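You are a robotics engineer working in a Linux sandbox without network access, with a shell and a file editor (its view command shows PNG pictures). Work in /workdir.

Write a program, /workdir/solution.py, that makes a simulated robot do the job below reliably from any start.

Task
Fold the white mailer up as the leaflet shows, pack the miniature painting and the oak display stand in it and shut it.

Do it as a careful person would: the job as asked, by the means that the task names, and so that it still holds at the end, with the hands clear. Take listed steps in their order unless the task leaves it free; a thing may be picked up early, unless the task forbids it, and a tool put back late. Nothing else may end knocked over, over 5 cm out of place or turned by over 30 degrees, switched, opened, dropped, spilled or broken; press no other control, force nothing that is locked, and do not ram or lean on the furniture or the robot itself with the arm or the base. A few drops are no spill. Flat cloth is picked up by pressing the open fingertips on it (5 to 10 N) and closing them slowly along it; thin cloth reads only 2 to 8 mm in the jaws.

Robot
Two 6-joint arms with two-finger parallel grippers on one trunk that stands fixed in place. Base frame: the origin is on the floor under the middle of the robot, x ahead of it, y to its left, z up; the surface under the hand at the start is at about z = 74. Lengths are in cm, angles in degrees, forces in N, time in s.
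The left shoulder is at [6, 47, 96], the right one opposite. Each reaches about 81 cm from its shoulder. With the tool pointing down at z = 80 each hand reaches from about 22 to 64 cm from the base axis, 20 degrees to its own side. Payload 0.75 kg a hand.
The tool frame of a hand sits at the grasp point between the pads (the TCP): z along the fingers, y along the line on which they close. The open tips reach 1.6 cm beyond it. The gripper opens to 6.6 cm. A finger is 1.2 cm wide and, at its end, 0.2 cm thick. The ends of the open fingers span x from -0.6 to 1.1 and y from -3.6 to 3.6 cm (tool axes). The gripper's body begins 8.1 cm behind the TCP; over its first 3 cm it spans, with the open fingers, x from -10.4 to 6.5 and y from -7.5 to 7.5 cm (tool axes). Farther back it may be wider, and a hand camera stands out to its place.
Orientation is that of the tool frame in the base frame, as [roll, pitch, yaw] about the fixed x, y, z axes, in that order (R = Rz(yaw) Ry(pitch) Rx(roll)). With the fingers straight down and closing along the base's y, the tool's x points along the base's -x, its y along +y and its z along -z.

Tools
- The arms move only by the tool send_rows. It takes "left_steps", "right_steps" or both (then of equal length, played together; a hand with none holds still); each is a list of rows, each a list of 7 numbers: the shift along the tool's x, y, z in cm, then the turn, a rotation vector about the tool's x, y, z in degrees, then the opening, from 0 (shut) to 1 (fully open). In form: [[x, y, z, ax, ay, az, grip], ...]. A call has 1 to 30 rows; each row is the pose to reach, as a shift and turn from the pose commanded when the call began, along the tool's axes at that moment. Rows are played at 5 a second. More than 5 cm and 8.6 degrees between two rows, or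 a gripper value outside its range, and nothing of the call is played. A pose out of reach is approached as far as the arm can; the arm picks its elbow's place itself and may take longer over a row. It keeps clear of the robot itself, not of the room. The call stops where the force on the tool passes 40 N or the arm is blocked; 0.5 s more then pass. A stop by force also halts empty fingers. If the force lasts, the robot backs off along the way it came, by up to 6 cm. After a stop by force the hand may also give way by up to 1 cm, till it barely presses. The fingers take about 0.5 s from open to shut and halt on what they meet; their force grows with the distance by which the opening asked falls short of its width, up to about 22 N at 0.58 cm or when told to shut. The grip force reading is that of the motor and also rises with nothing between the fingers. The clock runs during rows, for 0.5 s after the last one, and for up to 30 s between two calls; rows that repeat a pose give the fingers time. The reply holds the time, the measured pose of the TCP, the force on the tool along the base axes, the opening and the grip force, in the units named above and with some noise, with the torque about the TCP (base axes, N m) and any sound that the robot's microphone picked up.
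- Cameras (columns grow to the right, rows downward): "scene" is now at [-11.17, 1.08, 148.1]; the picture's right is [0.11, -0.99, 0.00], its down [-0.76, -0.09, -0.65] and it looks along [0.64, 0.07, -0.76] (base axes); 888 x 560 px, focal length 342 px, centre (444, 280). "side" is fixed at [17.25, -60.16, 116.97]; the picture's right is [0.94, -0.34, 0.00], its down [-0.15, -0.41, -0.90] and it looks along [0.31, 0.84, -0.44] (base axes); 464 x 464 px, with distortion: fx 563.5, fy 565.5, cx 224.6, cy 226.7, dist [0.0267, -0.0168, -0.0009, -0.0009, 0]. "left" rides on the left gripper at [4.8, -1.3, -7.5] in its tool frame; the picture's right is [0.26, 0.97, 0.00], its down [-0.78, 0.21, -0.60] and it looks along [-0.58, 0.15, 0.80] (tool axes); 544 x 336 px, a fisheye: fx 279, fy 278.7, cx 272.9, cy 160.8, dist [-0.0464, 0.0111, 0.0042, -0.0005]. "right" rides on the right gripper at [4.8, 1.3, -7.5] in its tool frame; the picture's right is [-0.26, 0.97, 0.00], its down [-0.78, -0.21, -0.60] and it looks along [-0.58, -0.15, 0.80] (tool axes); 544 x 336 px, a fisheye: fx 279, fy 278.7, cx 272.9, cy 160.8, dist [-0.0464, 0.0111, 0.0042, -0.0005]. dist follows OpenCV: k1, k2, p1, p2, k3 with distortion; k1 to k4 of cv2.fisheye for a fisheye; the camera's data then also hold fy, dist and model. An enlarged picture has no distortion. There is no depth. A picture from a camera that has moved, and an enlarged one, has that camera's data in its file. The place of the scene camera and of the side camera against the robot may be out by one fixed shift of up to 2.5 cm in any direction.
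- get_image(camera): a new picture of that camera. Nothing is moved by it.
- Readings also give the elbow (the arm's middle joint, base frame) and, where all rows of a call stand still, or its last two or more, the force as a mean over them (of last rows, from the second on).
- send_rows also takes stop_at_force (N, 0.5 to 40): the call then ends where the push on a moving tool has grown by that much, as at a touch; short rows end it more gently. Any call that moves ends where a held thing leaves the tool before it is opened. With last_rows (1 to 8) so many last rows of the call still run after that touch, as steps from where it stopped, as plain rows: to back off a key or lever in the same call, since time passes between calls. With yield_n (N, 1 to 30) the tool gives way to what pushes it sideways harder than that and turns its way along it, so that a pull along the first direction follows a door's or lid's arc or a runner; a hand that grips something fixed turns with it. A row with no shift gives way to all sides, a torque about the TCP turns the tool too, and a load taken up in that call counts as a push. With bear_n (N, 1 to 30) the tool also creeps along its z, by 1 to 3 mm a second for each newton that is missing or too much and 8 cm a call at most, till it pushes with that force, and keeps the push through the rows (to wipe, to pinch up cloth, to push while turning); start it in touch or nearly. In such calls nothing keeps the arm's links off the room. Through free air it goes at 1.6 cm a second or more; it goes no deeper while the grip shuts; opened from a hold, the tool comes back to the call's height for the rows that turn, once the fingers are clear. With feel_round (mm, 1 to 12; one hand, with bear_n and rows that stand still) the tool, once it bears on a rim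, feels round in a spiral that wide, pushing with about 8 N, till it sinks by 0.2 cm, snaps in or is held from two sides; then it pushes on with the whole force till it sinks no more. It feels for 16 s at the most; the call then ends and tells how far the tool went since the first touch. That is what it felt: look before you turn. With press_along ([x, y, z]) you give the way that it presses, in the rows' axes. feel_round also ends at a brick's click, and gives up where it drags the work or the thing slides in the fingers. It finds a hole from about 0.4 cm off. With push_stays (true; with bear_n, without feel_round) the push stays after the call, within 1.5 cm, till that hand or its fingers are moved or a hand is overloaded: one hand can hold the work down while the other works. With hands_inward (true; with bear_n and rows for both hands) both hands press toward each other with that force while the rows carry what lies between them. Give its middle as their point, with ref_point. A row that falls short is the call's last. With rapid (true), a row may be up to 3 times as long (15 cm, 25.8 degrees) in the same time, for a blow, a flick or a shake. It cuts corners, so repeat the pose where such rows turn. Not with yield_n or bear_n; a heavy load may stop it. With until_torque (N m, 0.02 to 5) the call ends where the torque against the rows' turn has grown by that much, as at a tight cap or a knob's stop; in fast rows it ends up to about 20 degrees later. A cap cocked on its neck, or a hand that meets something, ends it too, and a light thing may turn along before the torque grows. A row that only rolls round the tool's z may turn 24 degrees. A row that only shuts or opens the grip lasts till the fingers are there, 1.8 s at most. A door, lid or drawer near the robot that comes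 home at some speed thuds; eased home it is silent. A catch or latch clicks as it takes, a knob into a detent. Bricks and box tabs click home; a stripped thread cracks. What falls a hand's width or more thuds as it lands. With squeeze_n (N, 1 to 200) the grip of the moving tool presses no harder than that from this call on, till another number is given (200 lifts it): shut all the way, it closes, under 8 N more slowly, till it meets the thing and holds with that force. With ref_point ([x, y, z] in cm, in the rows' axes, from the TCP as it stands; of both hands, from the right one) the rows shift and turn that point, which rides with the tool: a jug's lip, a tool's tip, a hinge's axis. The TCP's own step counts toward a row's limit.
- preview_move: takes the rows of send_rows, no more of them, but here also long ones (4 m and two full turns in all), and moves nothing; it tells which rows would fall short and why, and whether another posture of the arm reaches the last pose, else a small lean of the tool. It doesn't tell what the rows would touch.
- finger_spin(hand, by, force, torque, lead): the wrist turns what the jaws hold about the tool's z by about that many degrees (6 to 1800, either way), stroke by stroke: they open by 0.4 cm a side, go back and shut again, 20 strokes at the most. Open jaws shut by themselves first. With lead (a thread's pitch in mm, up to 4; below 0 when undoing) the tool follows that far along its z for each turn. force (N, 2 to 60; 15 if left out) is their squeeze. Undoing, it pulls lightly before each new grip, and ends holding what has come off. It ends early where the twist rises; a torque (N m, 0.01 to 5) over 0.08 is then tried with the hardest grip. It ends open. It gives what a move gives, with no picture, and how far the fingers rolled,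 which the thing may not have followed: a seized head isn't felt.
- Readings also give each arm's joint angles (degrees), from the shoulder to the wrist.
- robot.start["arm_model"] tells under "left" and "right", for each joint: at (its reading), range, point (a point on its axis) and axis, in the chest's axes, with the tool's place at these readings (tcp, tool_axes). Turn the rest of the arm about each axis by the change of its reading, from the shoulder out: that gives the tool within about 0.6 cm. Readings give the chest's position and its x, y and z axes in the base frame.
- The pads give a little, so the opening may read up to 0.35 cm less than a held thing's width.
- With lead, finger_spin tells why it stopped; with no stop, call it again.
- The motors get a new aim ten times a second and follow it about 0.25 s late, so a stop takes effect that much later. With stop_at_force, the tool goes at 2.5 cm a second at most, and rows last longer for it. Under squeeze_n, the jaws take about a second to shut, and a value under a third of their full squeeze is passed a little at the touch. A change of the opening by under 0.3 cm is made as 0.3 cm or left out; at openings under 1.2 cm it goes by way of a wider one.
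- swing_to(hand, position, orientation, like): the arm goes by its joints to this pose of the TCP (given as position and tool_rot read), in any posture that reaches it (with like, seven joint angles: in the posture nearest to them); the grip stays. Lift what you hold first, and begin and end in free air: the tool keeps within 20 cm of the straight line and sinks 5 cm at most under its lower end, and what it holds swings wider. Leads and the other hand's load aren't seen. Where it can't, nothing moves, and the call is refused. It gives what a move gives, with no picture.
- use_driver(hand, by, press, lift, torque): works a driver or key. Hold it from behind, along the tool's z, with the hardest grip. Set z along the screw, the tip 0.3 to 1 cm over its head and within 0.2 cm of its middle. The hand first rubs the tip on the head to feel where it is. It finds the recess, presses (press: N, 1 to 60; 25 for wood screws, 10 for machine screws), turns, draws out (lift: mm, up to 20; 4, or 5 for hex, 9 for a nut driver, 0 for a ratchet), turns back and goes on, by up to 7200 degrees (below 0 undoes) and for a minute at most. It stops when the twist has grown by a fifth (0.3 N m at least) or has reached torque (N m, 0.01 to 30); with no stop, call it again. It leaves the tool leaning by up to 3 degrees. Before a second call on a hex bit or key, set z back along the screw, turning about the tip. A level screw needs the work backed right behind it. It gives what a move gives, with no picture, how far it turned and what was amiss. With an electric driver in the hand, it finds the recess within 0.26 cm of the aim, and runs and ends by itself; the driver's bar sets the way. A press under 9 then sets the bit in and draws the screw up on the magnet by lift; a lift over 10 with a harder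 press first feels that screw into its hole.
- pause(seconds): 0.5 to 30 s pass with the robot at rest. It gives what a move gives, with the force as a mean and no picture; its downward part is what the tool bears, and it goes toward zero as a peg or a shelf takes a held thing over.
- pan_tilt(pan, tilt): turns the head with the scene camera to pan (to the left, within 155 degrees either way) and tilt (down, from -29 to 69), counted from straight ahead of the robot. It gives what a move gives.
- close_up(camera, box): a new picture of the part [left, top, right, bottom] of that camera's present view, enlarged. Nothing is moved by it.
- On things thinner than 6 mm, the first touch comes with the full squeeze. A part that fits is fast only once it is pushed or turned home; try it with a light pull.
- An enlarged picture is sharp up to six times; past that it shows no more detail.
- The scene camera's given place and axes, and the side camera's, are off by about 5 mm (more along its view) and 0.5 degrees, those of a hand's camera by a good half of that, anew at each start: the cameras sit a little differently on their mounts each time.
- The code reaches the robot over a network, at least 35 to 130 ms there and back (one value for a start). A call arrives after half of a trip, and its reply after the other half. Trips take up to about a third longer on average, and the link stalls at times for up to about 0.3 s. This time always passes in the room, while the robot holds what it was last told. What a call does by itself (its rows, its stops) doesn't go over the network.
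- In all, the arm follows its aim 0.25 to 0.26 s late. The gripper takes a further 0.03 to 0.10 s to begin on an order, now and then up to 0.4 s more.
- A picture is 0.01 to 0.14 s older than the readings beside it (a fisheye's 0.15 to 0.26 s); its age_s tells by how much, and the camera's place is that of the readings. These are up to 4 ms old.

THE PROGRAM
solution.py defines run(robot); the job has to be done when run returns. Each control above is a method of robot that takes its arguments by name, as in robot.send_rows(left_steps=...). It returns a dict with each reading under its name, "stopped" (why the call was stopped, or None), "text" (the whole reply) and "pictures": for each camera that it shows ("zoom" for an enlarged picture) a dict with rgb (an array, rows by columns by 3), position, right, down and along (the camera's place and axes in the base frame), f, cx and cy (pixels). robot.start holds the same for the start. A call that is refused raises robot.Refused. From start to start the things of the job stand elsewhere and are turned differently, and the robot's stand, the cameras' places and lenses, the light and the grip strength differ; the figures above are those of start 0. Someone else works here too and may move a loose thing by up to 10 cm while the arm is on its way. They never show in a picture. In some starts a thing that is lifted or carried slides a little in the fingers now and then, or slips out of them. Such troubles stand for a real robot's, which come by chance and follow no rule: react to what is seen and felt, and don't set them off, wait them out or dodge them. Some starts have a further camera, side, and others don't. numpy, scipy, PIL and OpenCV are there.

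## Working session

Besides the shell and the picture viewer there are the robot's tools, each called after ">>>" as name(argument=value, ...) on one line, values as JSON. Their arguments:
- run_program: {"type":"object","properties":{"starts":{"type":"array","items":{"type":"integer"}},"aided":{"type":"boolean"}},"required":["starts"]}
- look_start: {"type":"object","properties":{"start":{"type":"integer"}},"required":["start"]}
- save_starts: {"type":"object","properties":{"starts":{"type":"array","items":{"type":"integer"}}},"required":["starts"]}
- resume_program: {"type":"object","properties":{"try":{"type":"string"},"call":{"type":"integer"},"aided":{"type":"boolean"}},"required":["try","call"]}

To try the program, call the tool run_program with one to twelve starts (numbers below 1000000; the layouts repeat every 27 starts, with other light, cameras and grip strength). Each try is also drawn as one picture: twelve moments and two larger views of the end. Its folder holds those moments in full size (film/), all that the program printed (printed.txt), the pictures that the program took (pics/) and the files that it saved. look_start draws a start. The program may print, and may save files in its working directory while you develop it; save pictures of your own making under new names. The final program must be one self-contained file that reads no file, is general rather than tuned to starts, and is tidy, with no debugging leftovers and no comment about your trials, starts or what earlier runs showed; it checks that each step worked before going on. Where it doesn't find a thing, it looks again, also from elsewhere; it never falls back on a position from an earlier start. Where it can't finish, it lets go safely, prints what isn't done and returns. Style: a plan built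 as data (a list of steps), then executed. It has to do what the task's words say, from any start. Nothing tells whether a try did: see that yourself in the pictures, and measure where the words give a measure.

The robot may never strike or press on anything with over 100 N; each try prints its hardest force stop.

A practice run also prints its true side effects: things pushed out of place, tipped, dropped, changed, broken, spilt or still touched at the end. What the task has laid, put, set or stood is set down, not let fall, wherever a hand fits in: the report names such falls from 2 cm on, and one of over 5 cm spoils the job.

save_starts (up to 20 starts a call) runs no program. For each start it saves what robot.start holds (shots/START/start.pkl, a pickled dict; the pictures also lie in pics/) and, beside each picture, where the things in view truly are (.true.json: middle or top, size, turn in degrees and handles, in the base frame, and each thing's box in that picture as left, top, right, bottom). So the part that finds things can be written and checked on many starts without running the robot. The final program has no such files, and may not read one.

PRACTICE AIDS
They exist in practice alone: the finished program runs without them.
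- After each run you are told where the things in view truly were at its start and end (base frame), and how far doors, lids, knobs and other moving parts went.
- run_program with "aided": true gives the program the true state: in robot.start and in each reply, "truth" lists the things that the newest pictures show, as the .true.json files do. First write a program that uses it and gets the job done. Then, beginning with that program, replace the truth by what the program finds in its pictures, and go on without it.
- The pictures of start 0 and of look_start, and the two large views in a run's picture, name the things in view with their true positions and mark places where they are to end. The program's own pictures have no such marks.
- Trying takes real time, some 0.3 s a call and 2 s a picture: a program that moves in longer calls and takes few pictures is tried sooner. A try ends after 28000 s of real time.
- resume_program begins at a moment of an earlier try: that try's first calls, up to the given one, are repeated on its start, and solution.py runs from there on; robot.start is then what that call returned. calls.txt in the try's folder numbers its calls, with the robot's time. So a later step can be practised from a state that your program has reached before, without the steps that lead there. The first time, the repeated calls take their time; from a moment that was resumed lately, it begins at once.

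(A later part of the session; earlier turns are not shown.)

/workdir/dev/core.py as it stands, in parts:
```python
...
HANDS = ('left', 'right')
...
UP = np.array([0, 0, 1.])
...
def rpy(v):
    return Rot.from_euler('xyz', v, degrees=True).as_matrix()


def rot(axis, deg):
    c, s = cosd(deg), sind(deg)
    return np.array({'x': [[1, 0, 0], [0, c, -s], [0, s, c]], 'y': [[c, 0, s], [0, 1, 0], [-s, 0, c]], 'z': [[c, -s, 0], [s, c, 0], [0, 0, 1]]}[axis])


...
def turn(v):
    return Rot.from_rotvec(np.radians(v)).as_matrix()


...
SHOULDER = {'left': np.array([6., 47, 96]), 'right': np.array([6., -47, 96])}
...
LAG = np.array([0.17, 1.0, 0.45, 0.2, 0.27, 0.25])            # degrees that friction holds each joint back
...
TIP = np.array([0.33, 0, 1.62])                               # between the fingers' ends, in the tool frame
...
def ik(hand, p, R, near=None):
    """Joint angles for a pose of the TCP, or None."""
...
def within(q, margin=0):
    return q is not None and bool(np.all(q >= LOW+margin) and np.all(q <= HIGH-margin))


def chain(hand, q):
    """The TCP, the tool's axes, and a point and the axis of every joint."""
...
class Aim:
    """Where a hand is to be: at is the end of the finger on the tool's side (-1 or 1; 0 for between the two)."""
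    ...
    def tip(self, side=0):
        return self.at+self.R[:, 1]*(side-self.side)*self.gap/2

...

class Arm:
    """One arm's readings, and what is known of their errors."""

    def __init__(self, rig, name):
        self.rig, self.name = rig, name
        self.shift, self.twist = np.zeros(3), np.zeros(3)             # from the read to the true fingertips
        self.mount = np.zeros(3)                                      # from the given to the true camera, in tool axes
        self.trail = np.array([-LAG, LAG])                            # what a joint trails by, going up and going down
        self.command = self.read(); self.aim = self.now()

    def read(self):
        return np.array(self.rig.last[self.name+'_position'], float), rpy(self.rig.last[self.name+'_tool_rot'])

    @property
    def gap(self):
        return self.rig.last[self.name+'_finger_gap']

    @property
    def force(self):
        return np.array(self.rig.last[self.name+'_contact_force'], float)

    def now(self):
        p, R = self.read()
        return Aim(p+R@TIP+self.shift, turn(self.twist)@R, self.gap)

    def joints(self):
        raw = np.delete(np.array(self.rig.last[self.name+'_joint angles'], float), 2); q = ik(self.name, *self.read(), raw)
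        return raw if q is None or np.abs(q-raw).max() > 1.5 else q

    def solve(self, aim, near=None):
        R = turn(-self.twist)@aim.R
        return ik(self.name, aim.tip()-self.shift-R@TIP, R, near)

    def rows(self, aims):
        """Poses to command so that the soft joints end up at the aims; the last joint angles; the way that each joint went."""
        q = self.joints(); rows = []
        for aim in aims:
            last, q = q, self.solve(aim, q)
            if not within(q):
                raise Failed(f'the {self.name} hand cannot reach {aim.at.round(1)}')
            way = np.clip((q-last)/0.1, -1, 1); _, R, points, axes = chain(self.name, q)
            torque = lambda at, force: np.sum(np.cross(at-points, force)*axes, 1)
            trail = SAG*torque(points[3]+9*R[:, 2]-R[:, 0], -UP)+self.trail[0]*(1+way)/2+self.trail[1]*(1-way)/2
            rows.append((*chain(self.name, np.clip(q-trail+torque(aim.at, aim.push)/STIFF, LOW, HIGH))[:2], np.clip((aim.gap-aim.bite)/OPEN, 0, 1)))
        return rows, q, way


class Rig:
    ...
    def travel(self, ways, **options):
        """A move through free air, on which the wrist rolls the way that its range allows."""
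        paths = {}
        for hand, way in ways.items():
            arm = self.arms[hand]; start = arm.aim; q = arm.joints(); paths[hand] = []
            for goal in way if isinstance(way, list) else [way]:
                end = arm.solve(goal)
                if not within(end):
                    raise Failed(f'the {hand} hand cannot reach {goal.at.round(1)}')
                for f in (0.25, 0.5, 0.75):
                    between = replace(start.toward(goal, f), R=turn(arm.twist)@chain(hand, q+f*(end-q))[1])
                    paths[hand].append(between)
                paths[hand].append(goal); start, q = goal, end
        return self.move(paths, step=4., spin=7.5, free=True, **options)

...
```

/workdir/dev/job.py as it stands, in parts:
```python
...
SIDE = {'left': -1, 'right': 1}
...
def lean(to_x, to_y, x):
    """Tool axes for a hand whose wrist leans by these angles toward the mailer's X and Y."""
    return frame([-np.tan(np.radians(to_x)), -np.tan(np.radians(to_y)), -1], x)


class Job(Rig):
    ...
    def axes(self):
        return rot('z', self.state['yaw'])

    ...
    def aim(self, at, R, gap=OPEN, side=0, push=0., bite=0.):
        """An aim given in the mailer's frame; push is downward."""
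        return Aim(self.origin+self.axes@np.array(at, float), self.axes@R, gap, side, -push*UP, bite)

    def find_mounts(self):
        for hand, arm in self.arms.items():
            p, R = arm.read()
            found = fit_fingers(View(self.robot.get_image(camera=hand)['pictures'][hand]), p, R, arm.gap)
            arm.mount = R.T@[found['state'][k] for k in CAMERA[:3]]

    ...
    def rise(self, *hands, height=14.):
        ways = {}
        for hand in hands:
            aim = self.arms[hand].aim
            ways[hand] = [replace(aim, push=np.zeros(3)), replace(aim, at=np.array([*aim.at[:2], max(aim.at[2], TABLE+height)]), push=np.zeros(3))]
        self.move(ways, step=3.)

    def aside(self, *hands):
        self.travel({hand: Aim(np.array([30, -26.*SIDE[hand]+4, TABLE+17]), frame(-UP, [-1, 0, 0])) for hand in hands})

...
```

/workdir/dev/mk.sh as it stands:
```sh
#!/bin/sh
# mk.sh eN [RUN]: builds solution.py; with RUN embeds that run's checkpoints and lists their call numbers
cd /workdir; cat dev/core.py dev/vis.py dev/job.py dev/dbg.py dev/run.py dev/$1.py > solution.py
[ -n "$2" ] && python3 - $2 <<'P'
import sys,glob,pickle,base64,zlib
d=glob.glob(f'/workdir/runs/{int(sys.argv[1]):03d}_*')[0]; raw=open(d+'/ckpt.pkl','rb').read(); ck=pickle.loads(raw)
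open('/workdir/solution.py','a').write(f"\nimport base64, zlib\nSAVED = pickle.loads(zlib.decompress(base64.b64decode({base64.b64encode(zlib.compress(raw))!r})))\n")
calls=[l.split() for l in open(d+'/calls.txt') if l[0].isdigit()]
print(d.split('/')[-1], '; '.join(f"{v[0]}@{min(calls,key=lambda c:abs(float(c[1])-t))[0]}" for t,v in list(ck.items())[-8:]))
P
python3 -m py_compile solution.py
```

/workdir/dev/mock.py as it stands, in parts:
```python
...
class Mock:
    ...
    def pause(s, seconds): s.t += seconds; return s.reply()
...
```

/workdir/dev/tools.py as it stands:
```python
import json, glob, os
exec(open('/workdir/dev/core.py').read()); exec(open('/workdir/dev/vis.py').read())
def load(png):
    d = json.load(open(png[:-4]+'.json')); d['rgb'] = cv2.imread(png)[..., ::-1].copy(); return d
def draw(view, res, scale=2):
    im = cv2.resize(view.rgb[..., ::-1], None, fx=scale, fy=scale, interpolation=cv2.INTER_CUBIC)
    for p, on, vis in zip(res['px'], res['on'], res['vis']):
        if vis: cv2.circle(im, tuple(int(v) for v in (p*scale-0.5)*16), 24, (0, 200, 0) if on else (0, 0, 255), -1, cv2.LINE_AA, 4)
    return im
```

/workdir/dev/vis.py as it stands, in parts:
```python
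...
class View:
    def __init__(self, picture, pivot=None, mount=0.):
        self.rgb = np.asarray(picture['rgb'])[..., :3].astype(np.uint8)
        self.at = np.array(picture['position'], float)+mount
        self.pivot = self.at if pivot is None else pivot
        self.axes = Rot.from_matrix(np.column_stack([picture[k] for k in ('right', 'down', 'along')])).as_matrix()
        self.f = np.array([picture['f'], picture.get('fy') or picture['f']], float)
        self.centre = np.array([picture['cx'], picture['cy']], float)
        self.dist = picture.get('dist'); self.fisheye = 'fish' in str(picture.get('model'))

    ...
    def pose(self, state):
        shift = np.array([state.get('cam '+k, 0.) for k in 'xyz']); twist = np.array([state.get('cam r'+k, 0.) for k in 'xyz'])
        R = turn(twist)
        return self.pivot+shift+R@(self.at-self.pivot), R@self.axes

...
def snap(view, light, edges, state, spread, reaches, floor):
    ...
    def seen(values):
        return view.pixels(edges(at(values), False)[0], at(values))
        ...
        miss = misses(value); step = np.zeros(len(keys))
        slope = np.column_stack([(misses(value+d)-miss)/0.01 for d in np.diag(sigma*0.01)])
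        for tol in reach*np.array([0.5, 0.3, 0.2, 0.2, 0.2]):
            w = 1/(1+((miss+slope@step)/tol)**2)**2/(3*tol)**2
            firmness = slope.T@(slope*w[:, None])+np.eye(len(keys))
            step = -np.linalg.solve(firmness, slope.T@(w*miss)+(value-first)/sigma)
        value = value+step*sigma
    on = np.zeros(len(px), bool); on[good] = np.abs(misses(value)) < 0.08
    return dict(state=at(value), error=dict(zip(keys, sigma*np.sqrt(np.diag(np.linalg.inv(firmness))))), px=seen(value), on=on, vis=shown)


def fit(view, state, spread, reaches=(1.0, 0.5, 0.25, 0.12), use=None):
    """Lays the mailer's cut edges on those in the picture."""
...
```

```bash
cd /workdir; cat > dev/e9.py <<'E'
def survey(j):
    rng = np.random.default_rng(1); data = []
    for hand in HANDS:
        s = SIDE[hand]; arm = j.arms[hand]; n = 0
        while n < 26:
            at = [rng.uniform(-6, 14)*s, rng.uniform(-6, 12), rng.uniform(6, 9)]
            R = lean(rng.uniform(-35, 55)*s, rng.uniform(-45, 45), rot('z', rng.uniform(-110, 110))@(j.axes.T@[-.5, -s*.85, 0]))
            a = j.aim(at, R); q = arm.solve(a)
            if not within(q, 6) or abs(q[4]) < 20 or np.linalg.norm(chain(hand, q)[2][3]-SHOULDER[hand]) > 57: continue
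            pts = np.array([[x, y, -b] for x, y, b in [(-10.4, 2.5, 11), (-10.4, -2.5, 11), (6.5, 0, 9), (3, 7.5, 9), (3, -7.5, 9), (-3, 7.5, 9), (-3, -7.5, 9), (0, 3.3, 0), (0, -3.3, 0)]])@a.R.T+a.at
            if pts[:, 2].min() < 77.5 or pts[:, 0].min() < 20: continue
            try: j.travel({hand: [replace(arm.aim, at=arm.aim.at+5*UP), replace(a, at=a.at+5*UP), a]})
            except Failed as e: print(e); continue
            n += 1
            r = j.robot.pause(seconds=0.5); pic = j.robot.get_image(camera=hand)['pictures'][hand]
            data.append((hand, {k: v for k, v in r.items() if k not in ('pictures', 'text')}, {k: v for k, v in pic.items()}))
        j.rise(hand, height=18); j.aside(hand)
    pickle.dump((data, j.state, {h: (a.mount, a.shift, a.twist) for h, a in j.arms.items()}), open('survey.pkl', 'wb'))
STEPS = [('begin', begin), ('survey', survey)]
E
dev/mk.sh e9
```

```text
(no output)
```

>>> run_program(starts=[4,9], aided=true)

```text
start 4: the program ran to its end; ended at 325 s after 187 calls; force stops 0; side effects: none; picture: runs/029_start4/film.png
truly, at the start (base frame, cm): white mailer middle [36.2, 12.9, 74.1], turned -126.0 degrees; miniature painting middle [35.5, 42.6, 74.9], turned -35.0 degrees; white mailer inside top [36.5, 12.7, 74.3], turned -126.0 degrees; oak display stand middle [43.8, -13.6, 74.8], turned -30.0 degrees; white mailer right wall top middle [27.1, 0.2, 74.1], turned to 0.0 degrees (shut 90.0, open 0.0); white mailer right outer wall middle [29.0, 2.9, 74.1], turned to -0.0 degrees (shut 90.0, open 0.0); white mailer right inner wall middle [25.2, -2.4, 74.1], turned to 0.0 degrees (shut 90.0, open 0.0); white mailer right back ear middle [36.4, -1.4, 74.1], turned to 0.0 degrees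 (shut 90.0, open 0.0); white mailer right front ear middle [22.6, 8.5, 74.1], turned to -0.0 degrees (shut 90.0, open 0.0); white mailer right lid wing middle [44.1, -5.5, 74.1], turned to 0.0 degrees (shut 90.0, open 0.0); white mailer back wall middle [43.2, 7.9, 74.1], turned to -0.0 degrees (shut 90.0, open 0.0); white mailer front wall middle [29.2, 17.9, 74.1], turned to 0.0 degrees (shut 90.0, open 0.0); white mailer lid middle [50.1, 3.0, 74.1], turned to -0.0 degrees (shut 90.0, open 0.0); white mailer left front ear middle [36.0, 27.2, 74.1], turned to -0.0 degrees (shut 90.0, open 0.0); white mailer left inner wall middle [47.2, 28.2, 74.1], turned to 0.0 degrees (shut 90.0, open 0.0); white mailer left wall top middle [45.3, 25.6, 74.1], turned to 0.0 degrees (shut 90.0, open 0.0)
truly, at the end (base frame, cm): white mailer middle [36.2, 12.9, 74.1], turned -126.0 degrees; miniature painting middle [35.5, 42.6, 74.9], turned -35.0 degrees; white mailer inside top [36.5, 12.7, 74.3], turned -126.0 degrees; oak display stand middle [43.8, -13.6, 74.8], turned -30.0 degrees; white mailer left front ear middle [36.0, 27.2, 74.1], turned to -0.0 degrees (shut 90.0, open 0.0); white mailer front wall middle [29.2, 17.9, 74.1], turned to 0.0 degrees (shut 90.0, open 0.0); white mailer left outer wall middle [43.4, 22.9, 74.1], turned to -0.0 degrees (shut 90.0, open 0.0); white mailer left wall top middle [45.3, 25.6, 74.1], turned to 0.0 degrees (shut 90.0, open 0.0); white mailer left inner wall middle [47.2, 28.2, 74.1], turned to 0.0 degrees (shut 90.0, open 0.0); white mailer right inner wall middle [25.2, -2.4, 74.1], turned to 0.0 degrees (shut 90.0, open 0.0); white mailer right lid wing middle [44.1, -5.5, 74.1], turned to 0.0 degrees (shut 90.0, open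 0.0); white mailer right back ear middle [36.4, -1.4, 74.1], turned to 0.0 degrees (shut 90.0, open 0.0); white mailer right wall top middle [27.1, 0.2, 74.1], turned to 0.0 degrees (shut 90.0, open 0.0); white mailer left back ear middle [49.8, 17.3, 74.1], turned to 0.0 degrees (shut 90.0, open 0.0); white mailer right front ear middle [22.6, 8.5, 74.1], turned to -0.0 degrees (shut 90.0, open 0.0); white mailer right outer wall middle [29.0, 2.9, 74.1], turned to -0.0 degrees (shut 90.0, open 0.0)
truly, parts that move: white mailer right wall top turns from 90 (shut) to 0 (open) degrees: 0 at the start, 0 to 0 on the way, 0 at the end; white mailer right outer wall turns from 90 (shut) to 0 (open) degrees: -0 at the start, -0 to -0 on the way, -0 at the end; white mailer right inner wall turns from 90 (shut) to 0 (open) degrees: 0 at the start, 0 to 0 on the way, 0 at the end; white mailer right back ear turns from 90 (shut) to 0 (open) degrees: 0 at the start, 0 to 0 on the way, 0 at the end; white mailer right front ear turns from 90 (shut) to 0 (open) degrees: -0 at the start, -0 to -0 on the way, -0 at the end; white mailer right lid wing turns from 90 (shut) to 0 (open) degrees: 0 at the start, 0 to 0 on the way, 0 at the end; white mailer back wall turns from 90 (shut) to 0 (open) degrees: -0 at the start, -0 to -0 on the way, -0 at the end; white mailer front wall turns from 90 (shut) to 0 (open) degrees: 0 at the start, 0 to 0 on the way, 0 at the end
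 short by 3.1 cm and 2.0 degrees)', 'the left wrist leant on something, up to 4 N']
  ! ['left hand out of reach, approached as far as the arm can: row 1 (row 1: the arm would meet the other arm; short by 3.2 cm and 3.0 degrees)', 'the left wrist leant on something, up to 5 N']
  ! ['left hand out of reach, approached as far as the arm can: row 1 (row 1: the arm would meet the other arm; short by 3.2 cm and 3.0 degrees)', 'the left wrist leant on something, up to 5 N']
  ! ['left hand out of reach, approached as far as the arm can: row 1 (row 1: the arm would meet the other arm; short by 3.5 cm and 3.0 degrees)', 'the left wrist leant on something, up to 5 N']
  ! ['left hand out of reach, approached as far as the arm can: row 1 (row 1: the arm would meet the other arm; short by 3.5 cm and 3.0 degrees)', 'the left wrist leant on something, up to 5 N']
  ! ['left hand out of reach, approached as far as the arm can: row 1 (row 1: the arm would meet the other arm; short by 3.2 cm and 3.0 degrees)', 'the left wrist leant on something, up to 5 N']
  ! ['left hand out of reach, approached as far as the arm can: row 1 (row 1: the arm would meet the other arm; short by 3.7 cm and 3.0 degrees)', 'the left wrist leant on something, up to 5 N']
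  ! ['left hand out of reach, approached as far as the arm can: row 1 (row 1: the arm would meet the other arm; short by 3.3 cm and 3.0 degrees)', 'the left wrist leant on something, up to 4 N']
  ! ['left hand out of reach, approached as far as the arm can: row 1 (row 1: the arm would meet the other arm; short by 3.3 cm and 3.0 degrees)', 'the left wrist leant on something, up to 4 N']
  ! ['left hand out of reach, approached as far as the arm can: row 1 (row 1: the arm would meet the other arm; short by 3.3 cm and 3.0 degrees)', 'the left wrist leant on something, up to 4 N']
  ! ['left hand out of reach, approached as far as the arm can: row 1 (row 1: the arm would meet the other arm; short by 3.1 cm and 3.0 degrees)', 'the left wrist leant on something, up to 4 N']
  ! ['left hand out of reach, approached as far as the arm can: row 1 (row 1: the arm would meet the other arm; short by 3.4 cm and 3.0 degrees)', 'the left wrist leant on something, up to 4 N']
  ! ['left hand out of reach, approached as far as the arm can: row 1 (row 1: the arm would meet the other arm; short by 0.5 cm and 1.0 degrees)', 'the left wrist leant on something, up to 4 N']
  ! ['the left wrist leant on something, up to 4 N']
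   box 36.2,12.9,-126

start 9: the program ran to its end; ended at 335 s after 180 calls; force stops 0; side effects: none; picture: runs/029_start9/film.png
truly, at the start (base frame, cm): white mailer middle [32.0, 18.6, 74.1], turned -113.0 degrees; miniature painting middle [31.8, 50.0, 74.9], turned 41.0 degrees; white mailer inside top [32.3, 18.5, 74.3], turned -113.0 degrees; oak display stand middle [44.6, -12.9, 74.8], turned 137.0 degrees; white mailer right wall top middle [25.9, 4.3, 74.1], turned to 0.0 degrees (shut 90.0, open 0.0); white mailer right outer wall middle [27.2, 7.3, 74.1], turned to -0.0 degrees (shut 90.0, open 0.0); white mailer right inner wall middle [24.7, 1.3, 74.1], turned to 0.0 degrees (shut 90.0, open 0.0); white mailer right back ear middle [35.3, 4.8, 74.1], turned to 0.0 degrees (shut 90.0, open 0.0); white mailer right front ear middle [19.7, 11.3, 74.1], turned to -0.0 degrees (shut 90.0, open 0.0); white mailer right lid wing middle [43.7, 2.4, 74.1], turned to 0.0 degrees (shut 90.0, open 0.0); white mailer left front ear middle [28.6, 32.5, 74.1], turned to -0.0 degrees (shut 90.0, open 0.0); white mailer back wall middle [39.9, 15.3, 74.1], turned to -0.0 degrees (shut 90.0, open 0.0); white mailer front wall middle [24.1, 22.0, 74.1], turned to 0.0 degrees (shut 90.0, open 0.0); white mailer left wall top middle [38.0, 33.0, 74.1], turned to 0.0 degrees (shut 90.0, open 0.0); white mailer left inner wall middle [39.3, 36.0, 74.1], turned to 0.0 degrees (shut 90.0, open 0.0); white mailer left outer wall middle [36.7, 30.0, 74.1], turned to -0.0 degrees (shut 90.0, open 0.0)
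truly, at the end (base frame, cm): white mailer middle [32.0, 18.6, 74.1], turned -113.0 degrees; miniature painting middle [31.8, 50.0, 74.9], turned 41.0 degrees; white mailer inside top [32.3, 18.5, 74.3], turned -113.0 degrees; oak display stand middle [44.6, -12.9, 74.8], turned 137.0 degrees; white mailer left front ear middle [28.6, 32.5, 74.1], turned to -0.0 degrees (shut 90.0, open 0.0); white mailer left outer wall middle [36.7, 30.0, 74.1], turned to -0.0 degrees (shut 90.0, open 0.0); white mailer left wall top middle [38.0, 33.0, 74.1], turned to 0.0 degrees (shut 90.0, open 0.0); white mailer front wall middle [24.1, 22.0, 74.1], turned to 0.0 degrees (shut 90.0, open 0.0); white mailer left inner wall middle [39.3, 36.0, 74.1], turned to 0.0 degrees (shut 90.0, open 0.0); white mailer left back ear middle [44.2, 25.9, 74.1], turned to 0.0 degrees (shut 90.0, open 0.0); white mailer back wall middle [39.9, 15.3, 74.1], turned to -0.0 degrees (shut 90.0, open 0.0); white mailer right front ear middle [19.7, 11.3, 74.1], turned to -0.0 degrees (shut 90.0, open 0.0); white mailer right outer wall middle [27.2, 7.3, 74.1], turned to -0.0 degrees (shut 90.0, open 0.0); white mailer left lid wing middle [51.8, 21.5, 74.1], turned to 0.0 degrees (shut 90.0, open 0.0); white mailer right inner wall middle [24.7, 1.3, 74.1], turned to 0.0 degrees (shut 90.0, open 0.0); white mailer lid middle [47.7, 12.0, 74.1], turned to -0.0 degrees (shut 90.0, open 0.0)
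truly, parts that move: white mailer right wall top turns from 90 (shut) to 0 (open) degrees: 0 at the start, 0 to 0 on the way, 0 at the end; white mailer right outer wall turns from 90 (shut) to 0 (open) degrees: -0 at the start, -0 to -0 on the way, -0 at the end; white mailer right inner wall turns from 90 (shut) to 0 (open) degrees: 0 at the start, 0 to 0 on the way, 0 at the end; white mailer right back ear turns from 90 (shut) to 0 (open) degrees: 0 at the start, 0 to 0 on the way, 0 at the end; white mailer right front ear turns from 90 (shut) to 0 (open) degrees: -0 at the start, -0 to -0 on the way, -0 at the end; white mailer right lid wing turns from 90 (shut) to 0 (open) degrees: 0 at the start, 0 to 0 on the way, 0 at the end; white mailer left front ear turns from 90 (shut) to 0 (open) degrees: -0 at the start, -0 to -0 on the way, -0 at the end; white mailer back wall turns from 90 (shut) to 0 (open) degrees: -0 at the start, -0 to -0 on the way, -0 at the end
== begin
look left [-0.04 -0.34  0.12 -0.59 -0.11  0.03] [  32.     18.62 -112.99] {} 242 342
look right [ 0.21  0.15 -0.4  -1.13 -2.76 -1.56] [  31.99   18.61 -112.99] {} 239 333
   box 32.0,18.6,-113 
== survey
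  ! ['left hand out of reach, approached as far as the arm can: row 13 (row 13: the arm would meet the other arm; short by 0.6 cm and 5.0 degrees)']
  ! ['left hand out of reach, approached as far as the arm can: row 15 (row 15: the arm would meet the other arm; short by 0.4 cm and 2.0 degrees)']
  ! ['left hand out of reach, approached as far as the arm can: row 6 (row 6: the arm would meet the other arm; short by 0.5 cm and 2.0 degrees)']
  ! ['left hand out of reach, approached as far as the arm can: row 3 (row 3: the arm would meet the other arm; short by 1.1 cm and 0.0 degrees)', 'the left wrist leant on something, up to 7 N']
  ! ['the left wrist leant on something, up to 5 N']
   box 32.0,18.6,-113
```

```bash
cd /workdir; cat > tmp/t2.py <<'E'
exec(open('/workdir/dev/tools.py').read())
import pickle
np.set_printoptions(precision=2,suppress=True,linewidth=200)
CAMERA=[f'cam {k}' for k in ('x','y','z','rx','ry','rz')]
out={}
for run in ('029_start4','029_start9'):
    data,state,cal=pickle.load(open(f'runs/{run}/survey.pkl','rb'))
    for hand,r,pic in data:
        mount,sh,tw=cal[hand]; p=np.array(r[hand+'_position']);R=rpy(r[hand+'_tool_rot'])
        q=ik(hand,p,R,np.delete(np.array(r[hand+'_joint angles']),2))
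        v=View(pic,p+R@TIP,R@mount)
        f=fit(v,{**state,**dict(zip(CAMERA,[*sh,*tw]))},dict(zip(CAMERA,[.5]*3+[2.5]*3)),(1.5,1,.5,.25,.12))
        e=np.array([f['state'][k] for k in CAMERA]); sd=np.array([f['error'][k] for k in CAMERA])
        out.setdefault((run,hand),[]).append((q,e,sd,f['on'].sum(),f['vis'].sum()))
pickle.dump(out,open('tmp/survey.pkl','wb'))
for k,v in out.items():
    print(k)
    for q,e,sd,n,m in v[:9]: print(q.round(),e,sd,n,m)
E
python3 tmp/t2.py
```

```text
('029_start4', 'left')
[ 24.  51.  70.  56.  68. -64.] [ 0.31 -0.21  0.24 -1.86 -1.75 -0.61] [0.05 0.03 0.06 0.21 0.11 0.14] 105 129
[ 46.  51.  62. -26.  96.   7.] [-0.26  0.03 -0.23 -1.25  2.93 -0.86] [0.06 0.08 0.06 0.34 0.39 0.18] 112 114
[ 52.  32.  80. -16.  81.  69.] [-0.31 -0.03 -0.16 -1.19  2.34 -1.47] [0.05 0.08 0.05 0.18 0.14 0.12] 137 199
[ 36.  25. 106. -29.  20. 109.] [ 0.04  0.11 -0.12 -0.2   0.15 -0.98] [0.1  0.09 0.06 0.61 0.57 0.14] 80 111
[27. 30. 98. 36. 70. 41.] [ 0.19 -0.42  0.31 -2.4  -0.17 -0.66] [0.04 0.05 0.04 0.12 0.17 0.07] 133 213
[36. 25. 97. 13. 58. 26.] [-0.01 -0.33  0.07 -1.29  0.45 -1.21] [0.03 0.04 0.04 0.12 0.13 0.07] 192 261
[38. 33. 96. 58. 37.  0.] [ 0.34 -0.11 -0.02 -1.22 -1.43 -0.62] [0.04 0.1  0.05 0.21 0.17 0.19] 127 160
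[ 35.  42.  82.  37.  90. -43.] [ 0.15 -0.16  0.19 -2.75 -0.2  -0.64] [0.07 0.05 0.04 0.15 0.16 0.14] 161 166
[ 37.  38.  86.  28.  86. -73.] [ 0.   -0.18  0.03 -2.71 -0.06 -0.62] [0.12 0.06 0.09 0.24 0.2  0.24] 124 179
('029_start4', 'right')
[ 41.  33. 104.  82.  41.  11.] [-0.38  0.21 -0.26 -0.55 -3.26  2.39] [0.03 0.03 0.03 0.06 0.1  0.05] 189 277
[ 69.  52.  62. -44.  32. 150.] [-0.35  0.39  0.21 -1.18 -2.83  3.02] [0.09 0.09 0.05 0.16 0.12 0.2 ] 142 207
[ 66.  56.  56. -29.  30. 125.] [-0.35  0.23  0.29 -0.77 -2.96  3.14] [0.07 0.09 0.07 0.15 0.18 0.22] 127 192
[  52.   40.   90.   61.   26. -153.] [-0.41  0.19 -0.1  -1.15 -3.09  2.89] [0.04 0.03 0.08 0.21 0.11 0.14] 153 212
[ 67.  46.  75. -55.  52. 123.] [-0.28  0.71  0.24 -1.72 -1.26  3.46] [0.03 0.06 0.06 0.11 0.17 0.2 ] 125 125
[ 48.  36. 102. 106.  25. 148.] [-0.24  0.31 -0.12 -2.3  -2.91  3.57] [0.18 0.07 0.11 0.23 0.12 0.39] 134 242
[ 70.  43.  76. -33.  44.  26.] [-0.46  0.52  0.31 -0.99 -1.29  3.73] [0.05 0.06 0.04 0.05 0.11 0.12] 189 262
[ 52.  36. 101. 100.  25. -33.] [-0.54  0.11 -0.11 -0.79 -3.24  2.47] [0.04 0.06 0.07 0.13 0.15 0.05] 172 246
[52. 51. 68. 66. 27. 17.] [-0.3   0.01  0.01 -0.61 -3.23  2.23] [0.06 0.08 0.1  0.25 0.31 0.18] 132 149
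('029_start9', 'left')
[ 17.  36. 102.  66.  57. -94.] [ 0.37 -0.26  0.2  -1.24 -1.35 -0.2 ] [0.06 0.03 0.04 0.16 0.1  0.2 ] 111 146
[ 43.  37.  90. -22.  86.   6.] [-0.24 -0.14 -0.06 -1.45  2.11 -0.24] [0.05 0.07 0.04 0.3  0.27 0.15] 126 132
[ 50.  22.  97. -16.  79.  56.] [-0.26 -0.2  -0.13 -0.96  1.57 -0.72] [0.03 0.06 0.04 0.17 0.11 0.08] 174 223
[ 21.  18. 122.  42.  58.  20.] [ 0.25 -0.56  0.29 -1.33 -0.28 -0.27] [0.04 0.05 0.03 0.12 0.16 0.09] 143 276
[ 55.  37.  71. -10.  96.  71.] [-0.23 -0.03  0.04 -1.43  2.08 -0.89] [0.03 0.06 0.04 0.13 0.09 0.07] 201 277
[ 33.  13. 119.  14.  47.  19.] [-0.01 -0.41  0.01 -0.95  0.21 -0.75] [0.02 0.04 0.03 0.13 0.07 0.07] 207 290
[ 34.  23. 117.  77.  27. -25.] [ 0.38 -0.27  0.13 -0.98 -0.89 -0.41] [0.03 0.1  0.04 0.21 0.14 0.2 ] 110 164
[ 30.  30. 107.  42.  76. -56.] [ 0.03 -0.26  0.28 -1.87 -0.62  0.03] [0.09 0.06 0.07 0.22 0.19 0.21] 145 162
[ 33.  26. 109.  33.  73. -85.] [ 0.05 -0.28  0.22 -1.83 -0.22 -0.29] [0.1  0.06 0.07 0.21 0.17 0.22] 130 192
('029_start9', 'right')
[ 59.  41.  75.  41.  56. -48.] [-0.13 -0.22 -1.05 -2.95 -1.55 -0.58] [0.02 0.02 0.03 0.06 0.07 0.05] 228 302
[44. 45. 81. 66. 55. 37.] [-0.03 -0.14 -0.55 -2.37  0.57 -0.56] [0.12 0.06 0.04 0.31 0.28 0.09] 62 288
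[  54.   49.   70.   53.   41. -141.] [-0.29 -0.17 -1.13 -2.62 -0.84 -0.25] [0.05 0.11 0.07 0.15 0.12 0.1 ] 146 221
[ 69.  50.  67. -51.  43. 124.] [-0.04  0.6  -0.66  0.47 -3.15 -1.68] [0.13 0.26 0.26 0.36 0.62 0.89] 50 131
[59. 58. 51. 24. 25. 35.] [-0.01 -0.01 -0.56 -1.39 -1.66 -1.19] [0.12 0.24 0.08 0.46 0.35 0.47] 22 152
[53. 45. 83. 77. 38. -8.] [ 0.2   0.22 -0.42 -0.79 -2.78 -1.75] [0.31 0.4  0.41 0.85 2.02 0.29] 5 235
[ 62.  49.  56.   2.  65. -82.] [ 0.56  0.14 -0.39 -1.48 -2.66 -1.37] [0.03 0.03 0.04 0.1  0.06 0.06] 209 329
[ 67.  53.  64. -73.  25.  -3.] [ 0.23  0.21 -0.26  0.29 -3.13 -1.6 ] [0.44 0.22 0.2  0.46 0.6  0.93] 18 179
[ 49.  43.  73.  37.  52. -45.] [-0.25 -0.13 -0.98 -2.87 -1.28 -0.64] [0.02 0.02 0.02 0.05 0.05 0.06] 231 326
```

```bash
cd /workdir; cat > tmp/t3.py <<'E'
exec(open('/workdir/dev/tools.py').read())
import pickle
from scipy.optimize import least_squares
np.set_printoptions(precision=2,suppress=True,linewidth=200)
out=pickle.load(open('tmp/survey.pkl','rb'))
def parts(hand,q):
    p,R,pts,ax=chain(hand,q); tip=p+R@TIP
    J=np.vstack([np.radians(1)*np.cross(ax,tip-pts).T, ax.T])
    # gravity torques, N cm: hand 9 N at 9 cm, forearm 7 N, upper arm 8 N
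    ms=[(pts[3]+9*R[:,2]-1.0*R[:,0],9.,6),((pts[2]+pts[3])/2,7.,3),((pts[1]+pts[2])/2,8.,2)]
    tq=np.zeros(6)
    for c,w,n in ms: tq[:n]+=np.sum(np.cross(c-pts,-w*UP)*ax,1)[:n]
    cam=R@np.array([4.8,-1.3 if hand=='left' else 1.3,-7.5])+p
    M=np.vstack([np.radians(1)*np.cross(R.T,tip-cam).T,R])   # mount rotation about the camera
    S=np.vstack([R,np.zeros((3,3))])
    return J,tq,M,S
def run(model):
    print('==',model)
    for k,v in out.items():
        A=[];b=[];W=[]
        for q,e,sd,n,m in v:
            if n<0.5*m or n<80: continue
            J,tq,M,S=parts(k[1],q); cols=[]
            if 'const' in model: cols.append(np.eye(6))
            if 'off' in model: cols.append(J)
            if 'mount' in model: cols+= [M,S]
            if 'flex' in model: cols.append((J*tq/100)[:,1:])
            if 'play' in model: cols.append((J*np.tanh(tq/5))[:,1:])
            if 'gain' in model: cols.append(J*(q-np.array([45,40,85,0,60,0]))/100)
            A.append(np.hstack(cols)); b.append(e); W.append(1/np.hypot(sd,[.05]*3+[.15]*3))
        A=np.array(A);b=np.array(b);W=np.array(W); n=A.shape[2]
        f=least_squares(lambda x:np.concatenate([((A@x-b)*W).ravel(),x/3]),np.zeros(n),loss='soft_l1')
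        r=A@f.x-b
        print(k,len(b),'rms',np.sqrt((r**2).mean(0)),'\n    ',f.x if 'const' not in model else '')
for m in (['const'],['off','mount'],['off','mount','flex'],['off','mount','play'],['off','mount','flex','play'],['off','mount','gain']): run(m)
E
python3 tmp/t3.py
```

```text
== ['const']
('029_start4', 'left') 26 rms [0.23 0.13 0.27 1.32 1.36 0.28] 
     
('029_start4', 'right') 26 rms [0.17 0.18 0.18 0.76 0.78 0.49] 
     
('029_start9', 'left') 22 rms [0.24 0.12 0.2  0.66 1.08 0.45] 
     
('029_start9', 'right') 12 rms [0.35 0.24 0.25 0.7  0.66 0.47] 
     
== ['off', 'mount']
('029_start4', 'left') 26 rms [0.05 0.09 0.1  0.25 0.23 0.15] 
     [-0.36  0.13 -0.19  1.62 -0.15 -1.21 -0.25  0.39  1.21  0.01  0.05  0.11]
('029_start4', 'right') 26 rms [0.09 0.15 0.08 0.2  0.24 0.22] 
     [ 0.62 -0.07  0.07 -1.28 -0.6  -1.24 -0.32 -0.14 -1.23  0.   -0.04 -0.01]
('029_start9', 'left') 22 rms [0.06 0.11 0.09 0.21 0.21 0.2 ] 
     [-0.23  0.03 -0.35  1.26  0.17 -0.88  0.02  0.15  0.88  0.06  0.05  0.12]
('029_start9', 'right') 12 rms [0.06 0.1  0.11 0.43 0.23 0.11] 
     [ 1.13  1.09 -1.07 -3.87 -0.68  1.89 -0.11  0.04  1.87  0.19  0.24 -0.15]
== ['off', 'mount', 'flex']
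('029_start4', 'left') 26 rms [0.04 0.09 0.09 0.24 0.19 0.15] 
     [-0.34  0.97 -0.77  1.6  -0.24 -1.22 -0.25  0.35  1.21  0.03  0.08  0.07 -0.11  0.18 -0.03 -0.43 -3.89]
('029_start4', 'right') 26 rms [0.09 0.14 0.08 0.17 0.22 0.21] 
     [ 0.64 -0.05 -0.8  -1.34 -0.66 -1.21 -0.35 -0.14 -1.21 -0.01 -0.04  0.03 -0.02  0.28  0.21  0.15  1.22]
('029_start9', 'left') 22 rms [0.06 0.1  0.08 0.21 0.2  0.19] 
     [-0.23  0.04 -0.44  1.29  0.11 -0.89 -0.01  0.14  0.88  0.06  0.06  0.12 -0.    0.03  0.28 -0.35 -0.45]
('029_start9', 'right') 12 rms [0.06 0.1  0.1  0.39 0.27 0.1 ] 
     [ 1.11  0.56 -0.87 -3.88 -0.69  1.89 -0.09  0.08  1.87  0.18  0.23 -0.1   0.05 -0.04  0.    0.56  2.38]
== ['off', 'mount', 'play']
('029_start4', 'left') 26 rms [0.05 0.09 0.1  0.25 0.19 0.15] 
     [-0.36  0.08 -0.07  1.64 -0.17 -1.26 -0.25  0.36  1.25  0.    0.06  0.08  0.08 -0.07 -0.04  0.02 -0.31]
('029_start4', 'right') 26 rms [0.1  0.15 0.08 0.18 0.23 0.21] 
     [ 0.63 -0.04  0.04 -1.27 -0.59 -1.25 -0.32 -0.16 -1.25 -0.   -0.04  0.   -0.04  0.04  0.06  0.02  0.12]
('029_start9', 'left') 22 rms [0.06 0.1  0.09 0.19 0.21 0.19] 
     [-0.23  0.01 -0.18  1.26  0.21 -0.89  0.02  0.12  0.88  0.06  0.05  0.13  0.01 -0.18  0.09  0.   -0.01]
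('029_start9', 'right') 12 rms [0.05 0.1  0.11 0.43 0.26 0.09] 
     [ 1.13  0.55 -0.55 -3.75 -0.65  1.89 -0.09  0.07  1.86  0.18  0.24 -0.15  0.55 -0.55  0.12  0.02  0.18]
== ['off', 'mount', 'flex', 'play']
('029_start4', 'left') 26 rms [0.04 0.08 0.08 0.25 0.2  0.16] 
     [-0.35  0.47 -0.39  1.64 -0.21 -1.24 -0.28  0.34  1.23  0.02  0.08  0.06 -0.1   0.19  0.43 -0.75 -0.19  0.47 -0.39 -0.17  0.1  -0.28]
('029_start4', 'right') 26 rms [0.09 0.14 0.08 0.17 0.22 0.22] 
     [ 0.64  0.02 -0.47 -1.35 -0.65 -1.21 -0.36 -0.14 -1.21 -0.02 -0.04  0.03 -0.03  0.32  0.24  0.38  1.15  0.02 -0.47 -0.01 -0.06  0.  ]
('029_start9', 'left') 22 rms [0.06 0.1  0.08 0.22 0.21 0.2 ] 
     [-0.23  0.02 -0.21  1.29  0.09 -0.89 -0.02  0.16  0.88  0.06  0.06  0.12 -0.    0.02  0.09 -0.82  0.1   0.02 -0.21  0.05  0.14 -0.06]
('029_start9', 'right') 12 rms [0.05 0.1  0.1  0.41 0.28 0.09] 
     [ 1.11  0.33 -0.61 -3.71 -0.66  1.88 -0.12  0.09  1.86  0.18  0.23 -0.11  0.04  0.06 -0.2   0.63  0.24  0.33 -0.61  0.24 -0.1   0.14]
== ['off', 'mount', 'gain']
('029_start4', 'left') 26 rms [0.05 0.08 0.09 0.26 0.22 0.14] 
     [-0.33  0.03 -0.2   1.56 -0.12 -1.18 -0.23  0.38  1.18  0.04  0.07  0.12  0.15 -1.15 -0.47 -0.18 -0.04 -0.01]
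('029_start4', 'right') 26 rms [0.11 0.11 0.07 0.18 0.22 0.2 ] 
     [ 0.77  0.1  -0.05 -1.33 -0.85 -1.2  -0.36 -0.12 -1.2   0.   -0.03 -0.16 -1.15 -0.91 -1.01 -0.04 -0.31 -0.04]
('029_start9', 'left') 22 rms [0.06 0.09 0.08 0.22 0.2  0.2 ] 
     [-0.26  0.04 -0.28  1.28  0.11 -0.89  0.01  0.13  0.88  0.07  0.06  0.06 -0.44 -0.39 -0.34 -0.11  0.07  0.02]
('029_start9', 'right') 12 rms [0.05 0.1  0.1  0.43 0.25 0.1 ] 
     [ 1.18  1.11 -1.08 -3.84 -0.74  1.91 -0.12  0.08  1.88  0.18  0.24 -0.18 -0.46 -0.3  -0.2   0.01 -0.2   0.13]
```

```bash
cd /workdir
python3 - <<'P'
import json,glob,pickle,numpy as np
zs=[]
for d in sorted(glob.glob('/workdir/shots/*/')):
    st=pickle.load(open(d+'start.pkl','rb')); t=json.load(open(d+'pics/000_scene.true.json'))
    t=t if isinstance(t,list) else next(v for v in t.values() if isinstance(v,list))
    b=[x for x in t if x['name']=='white mailer']
    zs.append((b[0]['centre'][2] if b else None, tuple(np.round(st['chest position'],1)), tuple(st['head pan, tilt']),'side' in st['pictures']))
print(set(z[0] for z in zs), set(z[1] for z in zs)); print([z[2] for z in zs]); print(sum(z[3] for z in zs),len(zs))
print(st.keys())
P
python3 - <<'P'
s=open('/workdir/dev/core.py').read()
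a=s.index("class Arm:"); b=s.index("    def rows(self, aims):")
s=s[:a]+'''class Arm:
    """One arm's readings, and what is known of their errors."""

    def __init__(self, rig, name):
        self.rig, self.name = rig, name
        self.offset = np.zeros(6)                                     # from the read to the true joint angles
        self.trail = np.array([-LAG, LAG])                            # what a joint trails by, going up and going down
        self.command = self.read(); self.aim = self.now()

    def read(self):
        return np.array(self.rig.last[self.name+'_position'], float), rpy(self.rig.last[self.name+'_tool_rot'])

    @property
    def gap(self):
        return self.rig.last[self.name+'_finger_gap']

    @property
    def force(self):
        return np.array(self.rig.last[self.name+'_contact_force'], float)

    def joints(self):
        raw = np.delete(np.array(self.rig.last[self.name+'_joint angles'], float), 2); q = ik(self.name, *self.read(), raw)
        return raw if q is None or np.abs(q-raw).max() > 1.5 else q

    def now(self):
        p, R = chain(self.name, self.joints()+self.offset)[:2]
        return Aim(p+R@TIP, R, self.gap)

    def solve(self, aim, near=None):
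        q = ik(self.name, aim.tip()-aim.R@TIP, aim.R, near)
        return None if q is None else q-self.offset

'''+s[b:]
s=s.replace("R=turn(arm.twist)@chain(hand, q+f*(end-q))[1])","R=chain(hand, q+f*(end-q)+arm.offset)[1])")
open('/workdir/dev/core.py','w').write(s)

s=open('/workdir/dev/vis.py').read()
a=s.index("    def __init__(self, picture, pivot=None"); b=s.index("        self.f = np.array")
s=s[:a]+'''    """A picture, with its camera turned about pivot and shifted from the place that is given for it."""

    def __init__(self, picture, pivot=np.zeros(3), shift=np.zeros(3), R=np.eye(3)):
        self.rgb = np.asarray(picture['rgb'])[..., :3].astype(np.uint8)
        self.pivot = pivot+shift
        self.at = self.pivot+R@(np.array(picture['position'], float)-pivot)
        self.axes = R@Rot.from_matrix(np.column_stack([picture[k] for k in ('right', 'down', 'along')])).as_matrix()
'''+s[b:]
s=s.replace("    return dict(state=at(value), error=dict(zip(keys, sigma*np.sqrt(np.diag(np.linalg.inv(firmness))))), px=seen(value), on=on, vis=shown)",
"    doubt = np.linalg.inv(firmness)*np.outer(sigma, sigma)\n    return dict(state=at(value), doubt=doubt, error=dict(zip(keys, np.sqrt(np.diag(doubt)))), px=seen(value), on=on, vis=shown)")
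open('/workdir/dev/vis.py','w').write(s)
P
```

```text
{74.1} {(np.float64(0.0), np.float64(0.0), np.float64(96.0))}
[(6.5, 49.5), (3.4, 49.2), (3.9, 47.4), (1.0, 56.2), (9.5, 58.0), (30.5, 59.0), (14.6, 51.8), (-4.4, 66.6), (-1.4, 66.5), (24.7, 50.0), (16.8, 50.4), (4.8, 53.3), (8.1, 58.3), (14.7, 59.7), (20.1, 50.5), (27.8, 52.4), (7.6, 52.5), (19.0, 57.6), (5.9, 48.9), (5.1, 42.5), (32.6, 52.9), (9.1, 57.0), (4.1, 60.7), (17.8, 59.4), (12.8, 61.6), (16.1, 50.3)]
26 26
dict_keys(['stopped', 'text', 'time', 'left_position', 'left_tool_rot', 'left_contact_force', 'left_torque', 'left_finger_gap', 'left_gripper_force', 'left_joint angles', 'left_elbow', 'right_position', 'right_tool_rot', 'right_contact_force', 'right_torque', 'right_finger_gap', 'right_gripper_force', 'right_joint angles', 'right_elbow', 'chest position', 'chest axes', 'head pan, tilt', 'pictures', 'arm_model'])
```

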